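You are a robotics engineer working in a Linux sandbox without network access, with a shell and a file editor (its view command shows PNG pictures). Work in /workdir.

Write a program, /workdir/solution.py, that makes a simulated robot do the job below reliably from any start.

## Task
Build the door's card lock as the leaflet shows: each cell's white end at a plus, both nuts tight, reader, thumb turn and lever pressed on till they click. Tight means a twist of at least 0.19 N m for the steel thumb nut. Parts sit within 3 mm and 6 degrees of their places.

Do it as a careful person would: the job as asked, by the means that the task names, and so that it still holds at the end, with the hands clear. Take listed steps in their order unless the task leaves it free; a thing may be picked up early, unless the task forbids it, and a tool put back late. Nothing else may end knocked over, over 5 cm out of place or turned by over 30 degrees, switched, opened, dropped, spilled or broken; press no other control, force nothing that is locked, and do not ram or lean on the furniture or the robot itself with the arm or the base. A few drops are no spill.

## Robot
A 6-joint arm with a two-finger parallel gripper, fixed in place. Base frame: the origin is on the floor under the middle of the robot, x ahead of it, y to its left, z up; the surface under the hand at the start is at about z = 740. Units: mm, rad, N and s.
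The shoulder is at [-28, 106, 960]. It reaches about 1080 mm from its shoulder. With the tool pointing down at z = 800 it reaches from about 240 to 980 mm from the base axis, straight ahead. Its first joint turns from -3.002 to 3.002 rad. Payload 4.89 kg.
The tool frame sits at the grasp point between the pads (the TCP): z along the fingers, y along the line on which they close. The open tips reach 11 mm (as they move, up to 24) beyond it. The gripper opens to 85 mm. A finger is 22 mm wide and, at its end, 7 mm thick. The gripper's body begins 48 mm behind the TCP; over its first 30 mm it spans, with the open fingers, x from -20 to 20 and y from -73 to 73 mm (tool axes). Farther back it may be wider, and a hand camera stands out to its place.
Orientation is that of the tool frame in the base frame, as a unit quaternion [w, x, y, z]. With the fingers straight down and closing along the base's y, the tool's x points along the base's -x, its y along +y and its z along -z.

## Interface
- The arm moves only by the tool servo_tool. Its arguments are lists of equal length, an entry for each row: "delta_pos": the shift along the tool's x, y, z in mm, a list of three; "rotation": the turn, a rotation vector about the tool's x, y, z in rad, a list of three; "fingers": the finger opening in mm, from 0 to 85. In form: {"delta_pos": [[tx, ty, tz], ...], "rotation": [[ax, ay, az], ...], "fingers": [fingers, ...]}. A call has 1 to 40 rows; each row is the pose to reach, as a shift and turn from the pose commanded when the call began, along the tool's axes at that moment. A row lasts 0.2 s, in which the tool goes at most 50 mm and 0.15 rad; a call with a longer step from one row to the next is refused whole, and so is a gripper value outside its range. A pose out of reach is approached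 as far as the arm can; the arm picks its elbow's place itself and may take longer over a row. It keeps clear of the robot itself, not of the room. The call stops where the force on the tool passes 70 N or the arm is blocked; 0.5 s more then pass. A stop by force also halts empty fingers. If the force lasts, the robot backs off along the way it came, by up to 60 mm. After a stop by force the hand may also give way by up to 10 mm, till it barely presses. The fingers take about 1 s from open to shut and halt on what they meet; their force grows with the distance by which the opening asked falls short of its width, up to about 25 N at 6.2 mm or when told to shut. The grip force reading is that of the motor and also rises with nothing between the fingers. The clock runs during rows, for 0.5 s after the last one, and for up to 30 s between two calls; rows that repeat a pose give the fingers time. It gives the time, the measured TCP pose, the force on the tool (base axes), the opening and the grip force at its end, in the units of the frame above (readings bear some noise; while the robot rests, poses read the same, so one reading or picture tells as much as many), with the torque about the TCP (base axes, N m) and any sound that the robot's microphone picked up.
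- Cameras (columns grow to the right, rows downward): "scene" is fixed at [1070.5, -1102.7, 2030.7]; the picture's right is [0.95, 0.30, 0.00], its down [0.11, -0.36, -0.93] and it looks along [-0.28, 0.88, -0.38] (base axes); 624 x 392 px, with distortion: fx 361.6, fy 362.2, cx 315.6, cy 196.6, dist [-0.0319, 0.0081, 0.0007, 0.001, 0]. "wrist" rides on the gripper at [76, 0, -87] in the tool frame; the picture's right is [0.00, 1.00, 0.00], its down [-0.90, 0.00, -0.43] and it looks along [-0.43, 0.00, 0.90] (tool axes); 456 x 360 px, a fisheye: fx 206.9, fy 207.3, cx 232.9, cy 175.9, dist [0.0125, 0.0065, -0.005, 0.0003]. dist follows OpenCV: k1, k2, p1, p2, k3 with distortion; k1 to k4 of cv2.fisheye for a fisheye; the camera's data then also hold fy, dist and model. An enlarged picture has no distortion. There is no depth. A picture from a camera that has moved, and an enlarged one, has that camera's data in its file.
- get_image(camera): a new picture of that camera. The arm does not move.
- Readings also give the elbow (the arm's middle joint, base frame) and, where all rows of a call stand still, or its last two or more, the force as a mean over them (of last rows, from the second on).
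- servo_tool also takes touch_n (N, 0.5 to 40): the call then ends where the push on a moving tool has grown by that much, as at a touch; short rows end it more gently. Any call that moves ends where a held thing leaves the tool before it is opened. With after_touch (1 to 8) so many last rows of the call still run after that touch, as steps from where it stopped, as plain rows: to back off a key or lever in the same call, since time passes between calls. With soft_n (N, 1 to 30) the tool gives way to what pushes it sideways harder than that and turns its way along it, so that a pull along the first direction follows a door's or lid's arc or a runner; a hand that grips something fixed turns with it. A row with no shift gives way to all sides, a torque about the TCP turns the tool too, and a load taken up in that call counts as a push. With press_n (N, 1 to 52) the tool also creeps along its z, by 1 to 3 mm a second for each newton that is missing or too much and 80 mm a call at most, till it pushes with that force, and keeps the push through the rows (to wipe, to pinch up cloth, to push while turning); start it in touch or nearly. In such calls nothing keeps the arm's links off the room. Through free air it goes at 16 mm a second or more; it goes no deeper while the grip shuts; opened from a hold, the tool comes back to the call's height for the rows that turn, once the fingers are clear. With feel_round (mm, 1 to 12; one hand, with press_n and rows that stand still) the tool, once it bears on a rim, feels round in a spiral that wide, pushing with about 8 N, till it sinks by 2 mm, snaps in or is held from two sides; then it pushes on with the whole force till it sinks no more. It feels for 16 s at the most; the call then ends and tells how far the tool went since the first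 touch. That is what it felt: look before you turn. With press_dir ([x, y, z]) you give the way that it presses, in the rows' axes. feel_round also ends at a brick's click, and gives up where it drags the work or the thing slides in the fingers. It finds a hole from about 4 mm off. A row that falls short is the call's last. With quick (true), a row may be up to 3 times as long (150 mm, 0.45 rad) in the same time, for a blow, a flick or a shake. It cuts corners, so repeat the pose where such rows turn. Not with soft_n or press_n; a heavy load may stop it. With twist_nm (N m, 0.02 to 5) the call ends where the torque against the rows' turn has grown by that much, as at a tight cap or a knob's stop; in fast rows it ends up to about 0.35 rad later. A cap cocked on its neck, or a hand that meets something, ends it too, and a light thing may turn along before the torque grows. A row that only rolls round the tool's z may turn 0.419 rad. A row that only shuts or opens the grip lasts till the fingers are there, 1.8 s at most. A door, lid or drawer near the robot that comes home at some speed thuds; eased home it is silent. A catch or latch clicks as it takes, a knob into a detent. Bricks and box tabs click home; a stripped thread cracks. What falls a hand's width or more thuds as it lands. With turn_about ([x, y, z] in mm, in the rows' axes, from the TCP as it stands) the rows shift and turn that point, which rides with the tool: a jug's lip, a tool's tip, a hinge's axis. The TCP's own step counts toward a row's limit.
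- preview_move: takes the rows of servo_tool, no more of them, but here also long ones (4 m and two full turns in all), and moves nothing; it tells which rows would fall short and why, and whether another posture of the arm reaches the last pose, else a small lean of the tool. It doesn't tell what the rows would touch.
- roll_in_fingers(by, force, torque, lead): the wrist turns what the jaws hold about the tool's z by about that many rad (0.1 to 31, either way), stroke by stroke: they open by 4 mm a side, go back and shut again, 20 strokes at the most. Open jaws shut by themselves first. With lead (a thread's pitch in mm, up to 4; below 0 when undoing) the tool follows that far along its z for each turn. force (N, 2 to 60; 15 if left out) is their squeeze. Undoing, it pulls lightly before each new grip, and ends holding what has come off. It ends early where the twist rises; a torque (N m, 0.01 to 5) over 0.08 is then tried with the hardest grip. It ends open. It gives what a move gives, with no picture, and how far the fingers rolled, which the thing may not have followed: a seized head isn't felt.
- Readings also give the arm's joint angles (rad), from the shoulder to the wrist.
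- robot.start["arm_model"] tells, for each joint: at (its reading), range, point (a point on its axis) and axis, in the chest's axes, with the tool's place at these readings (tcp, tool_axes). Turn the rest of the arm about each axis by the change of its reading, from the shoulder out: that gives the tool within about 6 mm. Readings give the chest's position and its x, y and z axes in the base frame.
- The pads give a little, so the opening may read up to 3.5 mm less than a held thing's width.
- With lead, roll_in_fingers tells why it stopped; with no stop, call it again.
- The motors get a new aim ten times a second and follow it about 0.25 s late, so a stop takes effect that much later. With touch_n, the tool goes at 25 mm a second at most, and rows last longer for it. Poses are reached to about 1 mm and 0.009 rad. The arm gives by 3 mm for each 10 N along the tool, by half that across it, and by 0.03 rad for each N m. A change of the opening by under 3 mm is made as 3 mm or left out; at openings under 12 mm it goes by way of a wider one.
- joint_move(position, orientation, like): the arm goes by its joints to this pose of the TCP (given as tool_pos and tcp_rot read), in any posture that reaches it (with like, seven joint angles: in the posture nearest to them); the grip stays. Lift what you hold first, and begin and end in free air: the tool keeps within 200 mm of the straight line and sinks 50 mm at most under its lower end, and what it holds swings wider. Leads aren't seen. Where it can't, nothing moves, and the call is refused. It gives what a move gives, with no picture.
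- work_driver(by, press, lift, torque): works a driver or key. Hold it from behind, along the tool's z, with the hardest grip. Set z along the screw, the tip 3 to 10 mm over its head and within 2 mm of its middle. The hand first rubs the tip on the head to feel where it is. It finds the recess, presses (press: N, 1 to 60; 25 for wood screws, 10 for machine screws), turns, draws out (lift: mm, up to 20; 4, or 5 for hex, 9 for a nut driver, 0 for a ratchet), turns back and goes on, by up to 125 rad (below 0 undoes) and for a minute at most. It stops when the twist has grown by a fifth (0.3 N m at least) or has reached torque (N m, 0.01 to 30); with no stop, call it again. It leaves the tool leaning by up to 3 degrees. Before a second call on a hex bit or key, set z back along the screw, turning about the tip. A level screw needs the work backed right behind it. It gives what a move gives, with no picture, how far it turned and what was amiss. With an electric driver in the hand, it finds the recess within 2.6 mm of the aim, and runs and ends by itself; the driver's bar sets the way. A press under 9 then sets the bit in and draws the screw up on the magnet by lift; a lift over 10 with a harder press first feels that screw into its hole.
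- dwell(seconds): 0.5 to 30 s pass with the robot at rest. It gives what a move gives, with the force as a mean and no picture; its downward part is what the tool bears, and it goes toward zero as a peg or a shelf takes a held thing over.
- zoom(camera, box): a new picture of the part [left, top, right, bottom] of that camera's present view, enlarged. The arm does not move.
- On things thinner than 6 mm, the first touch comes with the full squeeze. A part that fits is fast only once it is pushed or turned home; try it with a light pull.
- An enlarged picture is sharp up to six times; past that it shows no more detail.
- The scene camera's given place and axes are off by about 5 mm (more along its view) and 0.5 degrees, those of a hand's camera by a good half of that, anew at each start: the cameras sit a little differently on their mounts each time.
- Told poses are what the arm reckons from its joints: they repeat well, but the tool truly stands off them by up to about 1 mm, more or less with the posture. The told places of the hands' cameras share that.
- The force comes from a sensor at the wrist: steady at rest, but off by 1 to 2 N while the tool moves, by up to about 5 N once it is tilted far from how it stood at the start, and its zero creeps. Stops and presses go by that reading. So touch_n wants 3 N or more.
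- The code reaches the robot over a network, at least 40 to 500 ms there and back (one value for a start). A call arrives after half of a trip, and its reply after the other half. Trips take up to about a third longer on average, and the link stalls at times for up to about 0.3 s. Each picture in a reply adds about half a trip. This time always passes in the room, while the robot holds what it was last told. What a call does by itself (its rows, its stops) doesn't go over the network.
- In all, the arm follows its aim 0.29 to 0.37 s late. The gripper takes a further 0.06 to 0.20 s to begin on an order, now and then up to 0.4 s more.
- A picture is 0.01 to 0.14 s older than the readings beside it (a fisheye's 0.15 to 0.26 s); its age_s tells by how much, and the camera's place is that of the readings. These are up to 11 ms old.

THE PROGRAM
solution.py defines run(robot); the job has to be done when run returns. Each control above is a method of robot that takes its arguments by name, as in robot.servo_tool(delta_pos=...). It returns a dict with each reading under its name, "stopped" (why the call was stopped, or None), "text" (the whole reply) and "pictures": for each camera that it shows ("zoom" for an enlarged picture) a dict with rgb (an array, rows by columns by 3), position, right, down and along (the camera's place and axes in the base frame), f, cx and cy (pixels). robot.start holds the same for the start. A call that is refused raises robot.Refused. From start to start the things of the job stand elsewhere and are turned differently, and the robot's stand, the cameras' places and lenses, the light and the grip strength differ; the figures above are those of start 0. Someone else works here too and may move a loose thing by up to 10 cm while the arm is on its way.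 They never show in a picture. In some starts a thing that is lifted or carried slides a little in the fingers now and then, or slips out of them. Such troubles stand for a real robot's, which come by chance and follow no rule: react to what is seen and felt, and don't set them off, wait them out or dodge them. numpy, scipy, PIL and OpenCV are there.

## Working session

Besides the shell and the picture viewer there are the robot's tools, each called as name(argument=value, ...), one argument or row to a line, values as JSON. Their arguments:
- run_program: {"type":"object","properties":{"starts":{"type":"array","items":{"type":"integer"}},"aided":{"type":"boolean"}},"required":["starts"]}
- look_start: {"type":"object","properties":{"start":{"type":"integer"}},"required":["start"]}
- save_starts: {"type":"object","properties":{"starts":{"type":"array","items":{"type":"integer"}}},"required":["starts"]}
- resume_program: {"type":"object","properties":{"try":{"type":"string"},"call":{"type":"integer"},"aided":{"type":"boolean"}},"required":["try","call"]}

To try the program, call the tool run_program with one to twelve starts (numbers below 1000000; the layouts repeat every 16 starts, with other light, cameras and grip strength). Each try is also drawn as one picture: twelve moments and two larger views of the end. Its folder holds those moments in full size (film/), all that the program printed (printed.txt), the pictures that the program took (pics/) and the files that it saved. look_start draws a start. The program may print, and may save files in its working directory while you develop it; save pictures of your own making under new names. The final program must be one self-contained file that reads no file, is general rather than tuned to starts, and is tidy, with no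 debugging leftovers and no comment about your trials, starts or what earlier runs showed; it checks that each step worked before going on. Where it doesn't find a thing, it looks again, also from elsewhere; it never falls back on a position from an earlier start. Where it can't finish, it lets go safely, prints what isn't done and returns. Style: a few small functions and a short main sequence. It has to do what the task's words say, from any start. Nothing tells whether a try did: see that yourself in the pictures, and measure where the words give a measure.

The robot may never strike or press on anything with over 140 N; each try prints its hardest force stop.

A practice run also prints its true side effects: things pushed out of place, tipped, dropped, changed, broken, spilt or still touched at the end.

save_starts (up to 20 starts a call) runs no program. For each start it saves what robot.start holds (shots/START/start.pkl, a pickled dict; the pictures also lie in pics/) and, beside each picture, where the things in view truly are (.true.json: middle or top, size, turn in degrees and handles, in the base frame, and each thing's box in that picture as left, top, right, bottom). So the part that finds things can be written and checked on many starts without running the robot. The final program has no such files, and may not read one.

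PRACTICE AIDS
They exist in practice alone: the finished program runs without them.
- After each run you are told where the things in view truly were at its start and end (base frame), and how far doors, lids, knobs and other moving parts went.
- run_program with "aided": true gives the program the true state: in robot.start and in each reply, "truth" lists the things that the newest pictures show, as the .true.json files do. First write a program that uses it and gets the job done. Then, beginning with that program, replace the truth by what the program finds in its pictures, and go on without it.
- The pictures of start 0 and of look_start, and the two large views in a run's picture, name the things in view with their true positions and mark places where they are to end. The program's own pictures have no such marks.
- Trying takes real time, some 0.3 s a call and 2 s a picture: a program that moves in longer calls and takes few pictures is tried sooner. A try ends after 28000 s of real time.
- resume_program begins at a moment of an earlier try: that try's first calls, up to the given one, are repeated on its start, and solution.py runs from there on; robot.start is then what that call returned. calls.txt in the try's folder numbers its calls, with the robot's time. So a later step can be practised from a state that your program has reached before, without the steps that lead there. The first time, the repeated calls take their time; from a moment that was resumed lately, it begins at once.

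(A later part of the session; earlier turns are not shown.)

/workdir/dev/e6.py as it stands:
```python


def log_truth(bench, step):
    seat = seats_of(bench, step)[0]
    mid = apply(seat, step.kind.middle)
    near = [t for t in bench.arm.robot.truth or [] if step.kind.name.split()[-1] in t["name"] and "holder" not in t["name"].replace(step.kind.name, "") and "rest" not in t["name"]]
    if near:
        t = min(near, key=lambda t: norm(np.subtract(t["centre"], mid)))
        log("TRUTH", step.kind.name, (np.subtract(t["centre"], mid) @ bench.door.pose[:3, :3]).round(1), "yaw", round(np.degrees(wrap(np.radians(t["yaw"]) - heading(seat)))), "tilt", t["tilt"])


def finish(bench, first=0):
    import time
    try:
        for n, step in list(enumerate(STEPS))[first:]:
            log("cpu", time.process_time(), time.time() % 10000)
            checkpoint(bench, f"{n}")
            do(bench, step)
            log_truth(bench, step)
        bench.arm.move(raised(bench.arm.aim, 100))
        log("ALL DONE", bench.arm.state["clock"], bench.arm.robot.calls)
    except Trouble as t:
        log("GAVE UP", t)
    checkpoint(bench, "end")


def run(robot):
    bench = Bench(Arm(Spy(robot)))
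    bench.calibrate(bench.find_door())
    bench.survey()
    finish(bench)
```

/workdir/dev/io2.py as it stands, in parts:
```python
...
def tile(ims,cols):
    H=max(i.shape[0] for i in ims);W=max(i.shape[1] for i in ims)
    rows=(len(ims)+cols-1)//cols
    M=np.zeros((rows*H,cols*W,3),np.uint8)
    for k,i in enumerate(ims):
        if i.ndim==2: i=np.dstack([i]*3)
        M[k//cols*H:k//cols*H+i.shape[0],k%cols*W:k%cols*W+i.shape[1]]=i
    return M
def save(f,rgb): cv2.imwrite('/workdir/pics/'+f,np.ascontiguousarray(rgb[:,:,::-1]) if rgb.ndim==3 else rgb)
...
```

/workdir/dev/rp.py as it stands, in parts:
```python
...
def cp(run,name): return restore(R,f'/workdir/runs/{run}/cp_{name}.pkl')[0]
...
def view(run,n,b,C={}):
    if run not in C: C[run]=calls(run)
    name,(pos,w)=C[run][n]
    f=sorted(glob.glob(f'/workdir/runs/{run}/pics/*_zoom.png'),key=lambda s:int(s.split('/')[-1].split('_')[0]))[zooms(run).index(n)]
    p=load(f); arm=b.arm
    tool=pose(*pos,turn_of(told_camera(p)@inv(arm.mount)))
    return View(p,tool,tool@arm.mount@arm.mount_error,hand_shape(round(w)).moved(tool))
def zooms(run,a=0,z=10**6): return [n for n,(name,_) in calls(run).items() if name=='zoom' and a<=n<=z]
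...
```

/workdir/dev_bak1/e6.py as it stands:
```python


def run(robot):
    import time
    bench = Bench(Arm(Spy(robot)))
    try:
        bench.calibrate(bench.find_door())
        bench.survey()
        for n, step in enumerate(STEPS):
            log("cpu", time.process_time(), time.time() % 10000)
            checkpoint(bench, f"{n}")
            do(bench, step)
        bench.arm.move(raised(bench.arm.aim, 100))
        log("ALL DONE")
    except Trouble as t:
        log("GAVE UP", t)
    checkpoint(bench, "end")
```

```bash
cd /workdir && sed -n '418,430p' runs/030_start11/texts.txt | cut -c1-300; grep -B8 "call 428" runs/030_start11/log.txt | head -12| cut -c1-200; echo; sed -n '458,465p' runs/030_start10/texts.txt | cut -c1-250; echo;  sed -n '374,380p' runs/030_start8/texts.txt | cut -c1-250; cat > dev/t24.py <<'EOF'
from rp import *
ims=[]
for run,n in [(a.split(':')[0],int(a.split(':')[1])) for a in sys.argv[1:]]:
    b=cp(run,0); n=min(zooms(run),key=lambda z:abs(z-n)); v=view(run,n,b)
    im=np.uint8(255*(v.rgb[::-1,::-1]/255)**0.75).copy(); cv2.putText(im,f'{run[4:]}:{n}',(3,14),0,0.5,(255,255,0),1); ims.append(im)
save('m.png',tile(ims,3))
EOF
cd dev; python t24.py 030_start10:457 030_start10:463 030_start10:468 030_start10:472 030_start8:378 030_start8:385
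```

```text
418 zoom [('camera', 'wrist')] None None None None 
419 servo_tool [] [711.7, 434.6, 882.0] [1.5, -0.9, -1.3] [0.19, 0.14, 0.13] 23.9 
420 zoom [('camera', 'wrist')] None None None None 
421 servo_tool [] [711.9, 434.7, 874.8] [1.1, -1.0, -1.2] [0.2, 0.09, 0.14] 23.9 
422 servo_tool [('touch_n', 4)] [711.8, 434.3, 855.3] [0.5, -1.5, 0.9] [0.28, 0.09, 0.13] 23.9 stopped in row 16: the force on the tool changed by as much as was asked; the commanded pose now lies on the row's line, as far along as the tool got
423 zoom [('camera', 'wrist')] None None None None 
424 servo_tool [('touch_n', 14)] [711.7, 434.3, 855.2] [1.0, -1.4, 2.3] [0.23, 0.12, 0.13] 23.9 stopped in row 14: the force on the tool changed by as much as was asked; the commanded pose now lies on the row's line, as far along as the tool got
425 servo_tool [('touch_n', 19)] [711.8, 434.4, 852.3] [-1.6, -1.5, 14.6] [0.17, 0.02, 0.1] 23.9 
426 servo_tool [('touch_n', 24)] [712.4, 435.2, 843.2] [-1.7, 0.4, 18.9] [0.28, 0.2, 0.1] 23.9 heard: snap
427 servo_tool [] [712.4, 435.2, 843.2] [0.9, -0.8, 0.3] [0.14, 0.1, 0.1] 29.9 
428 servo_tool [] [712.8, 435.3, 877.2] [0.7, -1.0, -0.7] [0.22, 0.04, 0.08] 29.9 
429 servo_tool [] [712.9, 435.3, 877.2] [0.7, -1.4, -0.4] [0.26, 0.04, 0.09] 36.4 
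430 servo_tool [] [712.6, 435.3, 922.2] [0.4, -0.9, -0.2] [0.17, -0.01, 0.09] 36.4 
      resid [ 0.43  0.11 -8.57] [-2.66 10.73 -2.15] True {'touch_n': 14}
   pressed 14 0 855.20 [1.0, -1.4, 2.3]
      resid [ 0.33  0.01 -7.43] [-6.61 11.07 -4.72] False {'touch_n': 19}
   pressed 19 0 852.30 [-1.6, -1.5, 14.6]
      resid [-0.27 -0.79 -2.9 ] [-12.51   5.45  -3.56] False {'touch_n': 24}
   pressed 24 1 843.20 [-1.7, 0.4, 18.9]
      resid [-0.27 -0.7   0.  ] [-0.    5.45 -3.56] False {}
      resid [-0.67 -0.8  11.  ] [ 9.1   4.94 -4.56] False {}
TROUBLE the arm cannot get there call 428
CHECKPOINT trouble428 call 428

458 zoom [('camera', 'wrist')] None None None None 
459 servo_tool [] [863.0, 378.3, 842.9] [-0.1, 0.1, 0.3] [-0.03, 0.0, 0.0] 32.9 
460 servo_tool [('touch_n', 5)] [863.0, 378.2, 809.6] [0.2, 0.6, -0.2] [-0.09, 0.04, 0.0] 32.9 
461 servo_tool [] [863.0, 378.3, 809.6] [-0.1, 0.5, -0.1] [-0.08, 0.06, 0.0] 23.9 
462 servo_tool [] [863.2, 378.7, 829.5] [-0.3, 0.4, -1.6] [-0.04, -0.04, -0.02] 23.9 
463 zoom [('camera', 'wrist')] None None None None 
464 servo_tool [] [821.1, 391.0, 850.1] [5.5, -2.6, 0.3] [-0.23, -0.12, 0.03] 25.5 stops so far: 1, the hardest at 73 N | stopped in row 9: the force on the tool passed its limit at 73 N (the readings are from after the stop); the commanded pose is n
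465 servo_tool [] [822.6, 389.5, 849.3] [3.2, -2.5, -1.0] [-0.14, -0.15, 0.02] 24.8 stops so far: 1, the hardest at 73 N

374 servo_tool [] [836.0, 250.5, 842.2] [0.1, -0.8, -0.4] [0.11, 0.01, 0.04] 32.9 
375 servo_tool [('touch_n', 5)] [836.0, 251.0, 808.6] [0.3, -1.6, -1.0] [0.22, 0.05, 0.05] 32.9 
376 servo_tool [] [836.0, 251.0, 808.7] [0.4, -1.4, -0.7] [0.21, 0.05, 0.06] 24.1 
377 servo_tool [] [835.9, 251.1, 828.7] [-0.3, -1.1, -2.8] [0.19, -0.07, 0.01] 24.1 
378 zoom [('camera', 'wrist')] None None None None 
379 servo_tool [] [752.1, 285.4, 868.4] [9.2, -9.6, 13.3] [-0.39, -0.25, 0.19] 31.8 stopped in row 10: the held thing left the tool; the commanded pose is now the measured one
380 servo_tool [] [752.5, 285.0, 868.5] [9.3, -9.4, 11.2] [-0.38, -0.41, 0.17] 31.5 
```

View /workdir/pics/m.png

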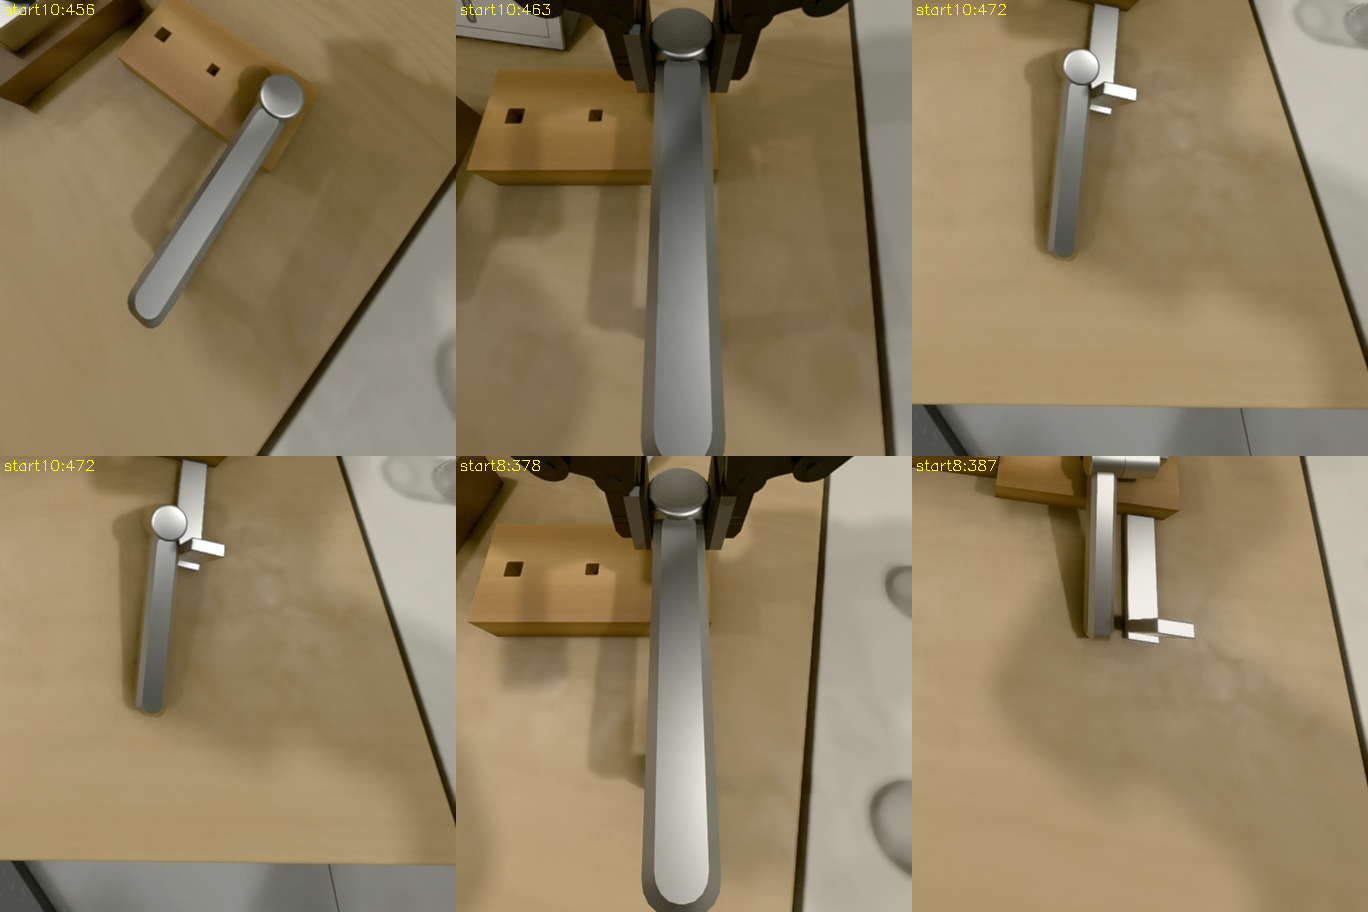

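```bash
cd /workdir; ls dev; wc -l dev/p*.py dev/e6.py; cat dev/mk.sh dev/sum.sh
```

```text
ba7.pkl
base.py
e1.py
e2.py
e3.py
e4.py
e5.py
e6.py
e7.py
e8.py
ed.py
io2.py
lock.py
mk.sh
mont.py
p1.py
p2.py
p3.py
p4.py
p5.py
p6.py
p9.py
rp.py
sum.sh
t1.py
t10.py
t11.py
t12.py
t13.py
t14.py
t15.py
t16.py
t17.py
t18.py
t19.py
t2.py
t20.py
t21.py
t22.py
t23.py
t24.py
t3.py
t4.py
t5.py
t6.py
t7.py
t8.py
t9.py
vis0.py
x1.py
  429 dev/p1.py
   81 dev/p2.py
  144 dev/p3.py
  309 dev/p4.py
  254 dev/p5.py
  151 dev/p6.py
   68 dev/p9.py
   31 dev/e6.py
 1467 total
#!/bin/bash
cd /workdir; cat dev/p[0-9].py > dev/lock.py; cat dev/lock.py $1 > solution.py
#!/bin/bash
# sum.sh run-prefix
cd /workdir
for d in runs/$1*; do echo "== $d"; grep -E "TROUBLE|SHIFT|GAVE|ALL DONE|   truth" $d/log.txt | cut -c1-220; grep TRUTH $d/log.txt | python -c "
import sys,re
o=[]
for l in sys.stdin:
    m=re.match(r'TRUTH (.*) \[(.*)\] yaw (\S+) tilt (\S+)',l)
    if not m: continue
    d=[float(x) for x in m[2].split()]; y=float(m[3]); n=m[1]
    sym={'cell':360,'lever':360,'lock cover':360,'thumb nut':1,'nylon bush':1,'long spindle':90,'short spindle':90,'spring cassette':90}.get(n,180)
    y=(y+sym/2)%sym-sym/2
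    if max(map(abs,d))>1.6 or abs(y)>3 or (float(m[4])>1 and n!='cell'): o.append(f'{n} {d} yaw {y} tilt {m[4]}')
print('   off:',' | '.join(o))"; grep -c "feel round" $d/log.txt | sed 's/^/   feel rounds: /'; done
```

```bash
cd /workdir; cat dev/p1*.py
```

```text
"""Builds the door's card lock as the leaflet shows.

Every part is a small 3D model that is found and fitted in the hand camera's pictures.
Poses are 4 x 4 matrices in the base frame; lengths are in mm, angles in rad.
"""
from dataclasses import dataclass, field
from functools import lru_cache
from itertools import combinations, product

import cv2
import numpy as np
from numpy.linalg import inv, norm
from scipy.spatial.transform import Rotation

PI = np.pi
UP = np.array([0.0, 0.0, 1.0])
TABLE = 740.0
CHANCE = np.random.default_rng(0)


class Trouble(Exception):
    """A step did not work out."""


class Lost(Trouble):
    """A thing was not found."""


# ---------------------------------------------------------------- poses

def pose(x=0.0, y=0.0, z=0.0, turn=(0, 0, 0)):
    T = np.eye(4)
    T[:3, :3] = Rotation.from_rotvec(turn).as_matrix()
    T[:3, 3] = x, y, z
    return T


def spin(yaw):
    return pose(turn=(0, 0, yaw))


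def apply(T, points):
    return np.asarray(points, float) @ T[:3, :3].T + T[:3, 3]


def turn_of(T):
    return Rotation.from_matrix(T[:3, :3]).as_rotvec()


def heading(T):
    return np.arctan2(T[1, 0], T[0, 0])


def raised(T, height):
    return pose(z=height) @ T


def tipped(point, turn):
    """A turn about a point."""
    return pose(*point, turn) @ pose(*-np.asarray(point))


def lean_of(tool):
    return np.arccos(np.clip(-tool[2, 2], -1, 1))


def unit(v):
    return v / (norm(v, axis=-1, keepdims=True) + 1e-12)


def wrap(angle):
    return (angle + PI) % (2 * PI) - PI


DOWN = pose(turn=(0, PI, 0))


def tool_pose(point, yaw, lean=(0, 0, 0)):
    """The tool pointing down, its camera looking along yaw, then leant by a rotation vector."""
    return pose(*point, turn=lean) @ spin(yaw) @ DOWN


def yaw_and_lean(tool):
    axis = np.cross(-UP, tool[:3, 2])
    lean = unit(axis) * np.arctan2(norm(axis), -tool[2, 2])
    return turn_of(pose(turn=-lean) @ tool @ DOWN)[2], lean


# ---------------------------------------------------------------- shapes

@dataclass
class Shape:
    """Edge samples (point, tangent, the two faces' normals, is it only an outline) and convex solids."""
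    edges: np.ndarray = field(default_factory=lambda: np.zeros((0, 13)))
    solids: list = field(default_factory=list)

    def __add__(self, other):
        return Shape(np.vstack([self.edges, other.edges]), self.solids + other.solids)

    def moved(self, T):
        edges = self.edges.copy()
        edges[:, :12] = (edges[:, :12].reshape(-1, 3) @ T[:3, :3].T).reshape(-1, 12)
        edges[:, :3] += T[:3, 3]
        back = inv(T)
        return Shape(edges, [planes @ back for planes in self.solids])

    def bulk(self):
        return Shape(solids=self.solids)

    def spans(self, points, ways, margin):
        """For each solid, grown by a margin: where rays from the points enter and leave it."""
        for planes in self.solids:
            rate = ways @ planes[:, :3].T + 1e-9
            reach = (margin - points @ planes[:, :3].T - planes[:, 3]) / rate
            yield np.where(rate < 0, reach, 0).max(1), np.where(rate > 0, reach, 1e4).min(1)

    def hides(self, points, eye):
        """Which points a solid hides from the eye."""
        hidden = np.zeros(len(points), bool)
        for enter, leave in self.spans(points, eye - points, -0.15):
            hidden |= enter < np.minimum(leave, 1)
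        return hidden

    def escape(self, points, way, margin=0):
        """How far each point has to go along a way till it is past all solids."""
        far = np.zeros(len(points))
        for enter, leave in self.spans(points, way, margin):
            far = np.maximum(far, leave * (enter < leave))
        return far

    def seen_from(self, eye):
        ray = eye - self.edges[:, :3]
        a, b = (ray * self.edges[:, 6:9]).sum(1) > 0, (ray * self.edges[:, 9:12]).sum(1) > 0
        edges = self.edges[np.where(self.edges[:, 12] > 0, a ^ b, a | b)]
        return edges[~self.hides(edges[:, :3], eye)]

    def distance(self, points):
        """About how near the points come to the solids; below 0 inside."""
        return min([(points @ p[:, :3].T + p[:, 3]).max(1).min() for p in self.solids], default=1e3)


def outline(a, b, r=0, at=(0, 0), facets=12):
    """The corners, anticlockwise, of an a x b rectangle rounded by r."""
    r = min(r, a / 2, b / 2)
    arcs = []
    for k, sign in enumerate([(1, 1), (-1, 1), (-1, -1), (1, -1)]):
        t = (k + np.linspace(0, 1, facets + 1)) * PI / 2
        arcs.append(np.multiply(sign, [a / 2 - r, b / 2 - r]) + r * np.c_[np.cos(t), np.sin(t)])
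    corners = np.vstack(arcs)
    return corners[norm(corners - np.roll(corners, 1, 0), axis=1) > 1e-6] + at


def edge_samples(starts, ends, faces1, faces2, step, outline_only=False):
    rows = []
    for a, b, n1, n2 in zip(*np.broadcast_arrays(starts, ends, faces1, faces2)):
        count = max(1, round(norm(b - a) / step))
        points = a + ((np.arange(count) + 0.5) / count)[:, None] * (b - a)
        rows.append(np.c_[points, np.tile(np.r_[unit(b - a), n1, n2, outline_only], (count, 1))])
    return np.vstack(rows)


def body(a, b, r, z0, z1, chamfer=0, at=(0, 0), facets=12, step=1.0):
    """An upright prism on a rounded rectangle, with an optional chamfer round its top."""
    levels = [(z0, 0), (z1 - chamfer, 0)] + [(z1, chamfer)] * (chamfer > 0)
    rings = [np.insert(outline(a - 2 * inset, b - 2 * inset, r, at, facets), 2, z, 1) for z, inset in levels]
    walls = [unit(np.cross(np.roll(low, -1, 0) - low, high - low)) for low, high in zip(rings, rings[1:])]
    faces = [-UP] + walls + [UP]
    edges = [edge_samples(ring, np.roll(ring, -1, 0), below, above, step)
             for ring, below, above in zip(rings, faces, faces[1:])]
    edges.append(edge_samples(rings[0], rings[1], np.roll(walls[0], 1, 0), walls[0], step, r > 0))
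    planes = [np.c_[wall, -(wall * ring).sum(1)] for wall, ring in zip(walls, rings)]
    return Shape(np.vstack(edges), [np.vstack(planes + [[0, 0, 1, -z1], [0, 0, -1, z0]])])


def rod(d, z0, z1, chamfer=0, at=(0, 0), facets=12):
    return body(d, d, d / 2, z0, z1, chamfer, at, facets)


def mark(a, b, r, z, at=(0, 0), step=0.7, facing=UP):
    """The rim of a hole or of a printed mark on a level face."""
    corners = np.insert(outline(a, b, r, at, 8), 2, z, 1)
    return Shape(edge_samples(corners, np.roll(corners, -1, 0), facing, facing, step))


def ring(d, z, at=(0, 0), facing=UP):
    return mark(d, d, d / 2, z, at, facing=facing)


def joined(shapes):
    return sum(shapes, Shape())


@dataclass(eq=False)
class Kind:
    """A kind of thing; its frame is under the middle of its foot."""
    name: str
    shape: Shape
    level: float              # height of the face by which it is searched
    patches: list             # (colour, outline) on that face
    symmetry: int             # ways round that count as the same
    grips: list = ()          # to fit it: (closing direction, width, height of the fingertips, shift to the side)
    pinches: list = ()        # to take it however it lies: (closing direction, width, point between the pads)
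    lies: list = ()           # the turns that bring it to rest on another side
    reversible: bool = False  # upside down counts as the same
    stand: float = 0          # height of its foot over the table before it is fitted

    def __post_init__(self):
        self.points = self.shape.edges[::3, :3]
        low, high = self.shape.edges[:, :3].min(0), self.shape.edges[:, :3].max(0)
        self.middle, self.height, self.radius = (low + high) / 2, high[2], norm(high - low) / 2


SLOTS = (-27, -9, 9, 27)
PLUS_SIDE = (1, -1, 1, -1)
STUDS, PINS = (-146, 146), ((-40, -19), (-16, 19))
HOLDER_AT, BOARD_AT, MOTOR_AT, LEVER_AT, TURN_AT = -92, -28, 12, 56, 106
X, Y, Z, BACK_Z = (0, 0, PI / 2), (0, 0, 0), (PI / 2, 0, 0), (-PI / 2, 0, 0)  # turns that bring y onto a closing direction
OVER, ON_X, ON_Y = (PI, 0, 0), (0, PI / 2, 0), (PI / 2, 0, 0)

DOOR = Kind("door", joined(
    [body(316, 59, 0, -10, 0, step=2), body(350, 110, 0, -50, -10, step=3),
     mark(77.2, 55.6, 0, 0, (HOLDER_AT, 0), 2), mark(25.2, 41.2, 0, 0, (MOTOR_AT, 0), 1.5),
     mark(8.6, 8.6, 0, 0, (LEVER_AT, 0)), mark(6.6, 6.6, 0, 0, (TURN_AT, 0)), body(22, 156, 0, -50, -42).bulk()]
    + [rod(8, 0, 3.2, 0, at, 4) + rod(4, 3.2, 11.2, 0.8, at, 3) for at in PINS]
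    + [rod(10, 0, 16, 0, (u, 0), 4) + rod(6, 16, 32, 1, (u, 0), 4) for u in STUDS]),
    0, [("grey", outline(316, 59))], 1, stand=50)
LONG = Kind("long spindle", body(8, 8, 0, 0, 75, 1.2), 75, [("grey", outline(7, 7))], 4,
            [(X, 8, 34, 0)], [(X, 8, (0, 0, z)) for z in (48, 58)] + [(a, 75, (0, 0, 37.5)) for a in (Z, BACK_Z)], [ON_X], True, 6)
SHORT = Kind("short spindle", body(6, 6, 0, 0, 62, 1), 62, [("yellow", outline(6, 6))], 4,
             [(X, 6, 34, 0)], [(X, 6, (0, 0, z)) for z in (44, 52)] + [(a, 62, (0, 0, 31)) for a in (Z, BACK_Z)], [ON_X], True, 6)
MOTOR = Kind("clutch motor", body(24, 40, 1, 0, 18, facets=2) + body(14, 24, 0.6, 18, 20, facets=1),
             18, [("grey", outline(24, 40))], 2, [(Y, 40, 9, 0), (X, 24, 9, 0)],
             [(Y, 40, (0, 0, 10))] + [(X, 24, (0, y, 10)) for y in (0, 10, -10)], [OVER, ON_X, ON_Y])
CASSETTE = Kind("spring cassette", rod(42, 0, 12, 0.5) + mark(9, 9, 0, 12, step=0.4) + mark(9, 9, 0, 0, step=0.4, facing=-UP),
                12, [("yellow", outline(42, 42, 21))], 4, [((0, 0, a), 42, 2, 0) for a in (0, 0.4, -0.4, PI / 4)],
                [((0, 0, k * PI / 8), 42, (0, 0, 6)) for k in range(4)], [ON_X], True)
HOLDER = Kind("cell holder", joined(
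    [Shape(body(76, 54.4, 0, 0, 10).edges), body(76, 54.4, 0, 0, 2.5).bulk()]
    + [mark(15.2, 51.6, 0, 10, (u, 0), 2) for u in SLOTS]
    + [body(2.8, 54.4, 0, 0, 10, at=(u, 0)).bulk() for u in (-36.6, -18, 0, 18, 36.6)]
    + [body(76, 1.4, 0, 0, 10, at=(0, v)).bulk() for v in (-26.5, 26.5)]
    + [mark(9, 1.9, 0, 3.3, (u, 18 * side)) for u in SLOTS for side in (1, -1)]
    + [mark(1.9, 9, 0, 3.3, (u, 18 * side)) for u, side in zip(SLOTS, PLUS_SIDE)]),
    10, [("grey", outline(76, 54.4))], 2, [(Y, 54.4, 4, 0)],
    [(Y, 54.4, (x, 0, 5.5)) for x in (0, 22, -22)] + [(X, 76, (0, y, 5.5)) for y in (0, 14, -14)], [OVER, ON_X, ON_Y])
BOARD = Kind("circuit board", joined(
    [body(40, 52, 0, 0, 1.6), body(16, 19.8, 0, 1.6, 11.6)]
    + [ring(5.2, 1.6, (12 * s, 19 * s)) + ring(5.2, 0, (12 * s, 19 * s), -UP)
       + body(10, 7, 0, 1.6, 3.1, at=(11 * s, -18.5 * s)) for s in (1, -1)]),
    1.6, [("green", outline(40, 52))], 2, [(X, 16, 3.8, 0)],
    [(X, 16, (0, 0, 7)), (Y, 19.8, (0, 0, 7)), (Y, 52, (0, 0, 1))] + [(X, 40, (0, y, 1)) for y in (0, 12, -12)], [OVER])
CELL = Kind("cell", (rod(14.1, -25.1, 12.35) + rod(14.1, 12.35, 23.3) + rod(5, 23.3, 25.1, facets=3)).moved(pose(z=7, turn=ON_X)),
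            7, [("green", outline(37.6, 14, at=(-6.2, 0))), ("grey", outline(11, 14, at=(18, 0)))], 1,
            [(X, 50.2, 5, s) for s in (0, 3, -3, 6.5, -6.5)] + [(X, 50.2, 7.8, 0)],
            [(X, 50.2, (0, 0, 7))] + [(Y, 14, (x, 0, 6)) for x in (0, 12, -12)])
COVER = Kind("lock cover", joined(
    [body(324.2, 66, 0, 0, 29, step=2), mark(67.7, 45.7, 3, 29, (HOLDER_AT, 0), 1.5),
     ring(13.5, 29, (LEVER_AT, 0)), ring(10.6, 29, (TURN_AT, 0))] + [ring(6.8, 29, (u, 0)) for u in STUDS]),
    29, [("grey", outline(324, 66))], 1, [(Y, 66, 6, 0)], [(Y, 66, (0, 0, z)) for z in (12, 20)])
NUT = Kind("thumb nut", rod(27, 4, 14, facets=3) + rod(16, 0, 4, facets=6) + ring(6.5, 14) + ring(6.5, 0, facing=-UP),
           14, [("grey", outline(27, 27, 13.5))], 12, [((0, 0, PI / 12), 26.5, 4, 0)], [((0, 0, PI / 12), 26.5, (0, 0, 9))], [OVER, ON_X])
BUSH = Kind("nylon bush", rod(32, 0, 8) + ring(12.4, 8) + ring(12.4, 0, facing=-UP), 8, [("grey", outline(32, 32, 16))], 12,
            [(X, 32, 1.8, 0)], [(X, 32, (0, 0, 4.6))], [ON_X], True)
READER = Kind("card reader", joined(
    [body(78, 56, 6, 3, 14, 2, facets=4), body(67, 45, 3, 0, 3, facets=2)]
    + [ring(d + w, 14.3) for d in (10, 22, 34) for w in (-1.5, 1.5)]),
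    14, [("grey", outline(78, 56, 6))], 2, [(Y, 56, 4.5, 0)],
    [(Y, 56, (x, 0, 7.5)) for x in (0, 20, -20)] + [(X, 78, (0, 0, 7.5))], [OVER, ON_X, ON_Y])
TURN = Kind("thumb turn", rod(24, 0, 14.3) + body(10, 32, 3, 14.3, 27.8, 1.5, facets=3) + mark(6.6, 6.6, 0, 0, facing=-UP),
            21, [("grey", outline(24, 28, 12))], 2, [(X, 10, 16, 0)],
            [(X, 10, (0, 0, 21)), (Y, 32, (0, 0, 21)), (X, 24, (0, 0, 7))], [OVER, ON_X, ON_Y])
LEVER = Kind("lever", joined(
    [rod(24, 0, 43, 1), body(18, 117, 5.8, 28.3, 41.7, 3, at=(0, -55.5), facets=3), mark(8.6, 8.6, 0, 0, facing=-UP)]),
    42, [("grey", outline(17, 125, 6, (0, -51)))], 1, [(X, 24, 16, 0)],
    [(X, 24, (0, 0, 20)), (X, 24, (0, 0, 30)), (Y, 24, (0, 0, 8)), (X, 18, (0, -35, 35))],
    [OVER, ON_X, (0, -PI / 2, 0)], stand=30)
REST = Kind("cell rest", joined([body(136, 60, 0, 0, 3, step=2)] + [
    body(3, 8, 0, 3, 9, at=at).bulk() for at in product(range(-63, 64, 18), (-20, 20))]),
    3, [("grey", outline(136, 60))], 2)
RACK = Kind("spindle block", body(124, 60, 0, 0, 30, step=2) + body(16, 84, 0, 0, 55, at=(44, -70), step=2), 30, [], 1)
ON_RACK = {LONG: -45, SHORT: -2, LEVER: 44}
LEAFLET = Kind("leaflet", (body(420, 324, 0, -4, 0, at=(0, 162), step=6) + body(420, 324, 0, -150, 0, at=(0, 162)).bulk())
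               .moved(pose(z=3, turn=(0.95, 0, 0))), 3, [("grey", outline(420, 30, at=(0, 15)))], 1)
NEIGHBOURS = Kind("neighbours", body(300, 800, 0, 0, 30, at=(-615, 0), step=9) + body(300, 800, 0, 0, 200, at=(600, 0), step=9),
                  0, [], 1)


@lru_cache
def lies_of(kind):
    """The ways in which a thing may lie, each as a kind of its own with the thing's pose in it."""
    lies = [(kind, np.eye(4))]
    for turn in kind.lies:
        T = pose(turn=turn) @ pose(*-kind.middle)
        T = raised(T, -apply(T, kind.points)[:, 2].min())
        shape = kind.shape.moved(T)
        hull = cv2.convexHull(np.float32(shape.edges[:, :2]))[:, 0]
        level = np.median(shape.seen_from(1e5 * UP)[:, 2])
        lies.append((Kind(kind.name, shape, level, [(kind.patches[0][0], hull)], 1 + kind.reversible), T))
    return lies


def plainest(kind, T):
    """Of the poses that mean the same for a thing, the most upright."""
    if kind is CELL:
        return T @ tipped(kind.middle, (-np.arctan2(T[2, 1], T[2, 2]), 0, 0))
    return T @ pose(z=kind.height, turn=OVER) if kind.reversible and T[2, 2] < 0 else T


# ---------------------------------------------------------------- pictures

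class View:
    """One picture of the hand camera; `camera` is its pose, `cover` what hides things in it."""

    def __init__(self, picture, tool, camera, cover):
        self.lens, self.tool, self.camera, self.cover = picture, tool, camera, cover
        self.rgb = np.asarray(picture["rgb"], np.float32)
        self.tones = cv2.GaussianBlur(12 * np.sqrt(self.rgb + 8), (0, 0), 0.8)
        self.new_edges, self.new_areas = np.ones((2, *self.rgb.shape[:2]), np.float32)
        self.grain = 0.2 + np.median(norm(self.tones[2:] - self.tones[:-2], axis=2)) / 2

    def pixels(self, local):
        return lens_pixels(self.lens, local)

    def shows(self, local, margin=4):
        uv = self.pixels(local)
        return (local[:, 2] > 10) & (uv > margin).all(1) & (uv < np.subtract(self.rgb.shape[1::-1], margin + 1)).all(1)

    def ignore(self, things):
        """Blanks out things that are known, so that they are not taken for others."""
        for thing in things:
            to_camera = inv(self.camera) @ thing.pose
            local = apply(to_camera, thing.kind.shape.seen_from(inv(to_camera)[:3, 3])[:, :3])
            local = local[local[:, 2] > 30]
            spots = np.int32(self.pixels(local).round())
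            for spot, depth in zip(spots.tolist(), local[:, 2]):
                cv2.circle(self.new_edges, spot, round(1.8 * self.lens["f"] / depth), 0, -1)
            for mask in [self.new_areas] + [self.new_edges] * (thing.kind is LEAFLET) if len(spots) else []:
                cv2.fillConvexPoly(mask, cv2.convexHull(spots), 0)

    def nearest_edges(self, local, tangents, reach):
        """For points in the camera's frame: the nearest edge's pixel, the normal and how clear the edge is."""
        uv = self.pixels(local)
        along = unit(self.pixels(local + 0.1 * tangents) - uv)
        across = along[:, ::-1] * [1, -1]
        steps = np.arange(-np.ceil(reach) - 2, np.ceil(reach) + 3)
        slopes = []
        for shift in (-2, 0, 2):
            spots = ((uv + shift * along)[:, None] + steps[:, None] * across[:, None]).astype(np.float32)
            profile = cv2.remap(self.tones, spots, None, cv2.INTER_LINEAR, borderMode=cv2.BORDER_REPLICATE)
            slopes.append((profile[:, 2:] - profile[:, :-2]) / 2)
        slope = np.maximum(norm(np.mean(slopes, 0), axis=2) - 0.5 * norm(slopes[0] - slopes[2], axis=2) / 2, 0)
        before, here, after, steps = slope[:, :-2], slope[:, 1:-1], slope[:, 2:], steps[2:-2]
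        merit = np.sqrt(here) * ((here >= before) & (here >= after)) * np.exp(-(steps / reach) ** 2)
        best = np.arange(len(uv)), merit.argmax(1)
        a, b, c = before[best], here[best], after[best]
        offset = steps[best[1]] + np.clip(0.5 * (a - c) / np.minimum(a - 2 * b + c, -1e-6), -0.5, 0.5)
        found = uv + offset[:, None] * across
        new = cv2.remap(self.new_edges, np.float32(found[None]), None, cv2.INTER_NEAREST)[0]
        return found, across, np.clip((b / self.grain - 1.2) / 2, 0, 1) * (merit[best] > 0) * new


def told_camera(picture):
    axes = np.c_[picture["right"], picture["down"], picture["along"]]
    return pose(*picture["position"], Rotation.from_matrix(axes).as_rotvec())


def lens_pixels(lens, local):
    flat = local[:, :2] / np.maximum(local[:, 2:], 1e-3)
    if lens.get("model") == "fisheye":
        radius = norm(local[:, :2], axis=1, keepdims=True)
        angle = np.arctan2(radius, local[:, 2:])
        flat = unit(local[:, :2]) * angle * np.polyval([*lens["dist"][::-1], 1], angle ** 2)
    return flat * [lens["f"], lens.get("fy", lens["f"])] + [lens["cx"] - 0.5, lens["cy"] - 0.5]


@dataclass(order=True)
class Fit:
    sure: float                               # midway between the support and its least in any one direction
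    support: float                            # the share of the visible edges that were found
    pose: np.ndarray = field(compare=False)
    mount: np.ndarray = field(compare=False)  # the correction to the camera's mount


def fit(shape, guess, views, slack, reach=1.5, mount_slack=(0,) * 6):
    """Moves a shape until its edges lie on those in the pictures.

    slack: how far off the guess may be along and about its own axes; reach: how far to look at first.
    With mount_slack the camera's mount is fitted too.
    """
    scale = np.r_[slack, mount_slack]
    x = np.zeros(12)

    def poses(x):
        d = x * scale
        return guess @ pose(*d[:3], d[3:6]), pose(*d[6:9], d[9:])

    def misses(x):
        T, mount = poses(x)
        return np.concatenate([((view.pixels(apply(inv(view.camera @ mount) @ T, points)) - found) * across).sum(1)
                               for view, points, found, across, _, _ in matches])

    for span in [reach * 0.7 ** k for k in range(12) if reach * 0.7 ** k > 0.5] + [0.5, 0.5]:
        T, mount = poses(x)
        matches = []
        for view in views:
            to_camera = inv(view.camera @ mount) @ T
            edges = shape.seen_from(inv(to_camera)[:3, 3])
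            edges = edges[view.shows(apply(to_camera, edges[:, :3]))]
            edges = edges[~view.cover.hides(apply(T, edges[:, :3]), view.camera[:3, 3])]
            if len(edges):
                local = apply(to_camera, edges[:, :3])
                pixels = np.clip(span * view.lens["f"] / local[:, 2].mean(), 2, 40)
                found = view.nearest_edges(local, edges[:, 3:6] @ to_camera[:3, :3].T, pixels)
                matches.append((view, edges[:, :3], *found, np.tile([pixels, 160 / len(edges)], (len(edges), 1))))
        if sum(len(match[1]) for match in matches) < 15:
            return Fit(0.0, 0.0, guess, np.eye(4))
        clear, (pixels, share) = (np.concatenate([match[k] for match in matches]).T for k in (4, 5))
        miss = misses(x)
        slopes = np.array([(misses(x + 1e-3 * e) - miss) / 1e-3 if s else 0 * miss
                           for e, s in zip(np.eye(12), scale)]).T
        step = np.zeros(12)
        for _ in range(6):
            weight = clear * share / pixels / (1 + (3 * (miss + slopes @ step) / pixels) ** 2) ** 1.5
            step = -np.linalg.solve(slopes.T @ (slopes * weight[:, None]) + np.eye(12), slopes.T @ (weight * miss) + x)
        x = x + step
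    found = clear * (np.abs(miss + slopes @ step) < 0.6 * pixels)
    across = np.vstack([match[3] for match in matches])
    worst = np.linalg.eigvals(np.linalg.solve(across.T @ across + np.eye(2), across.T * found @ across)).real.min()
    return Fit((found.mean() + worst) / 2, found.mean(), *poses(x))
```

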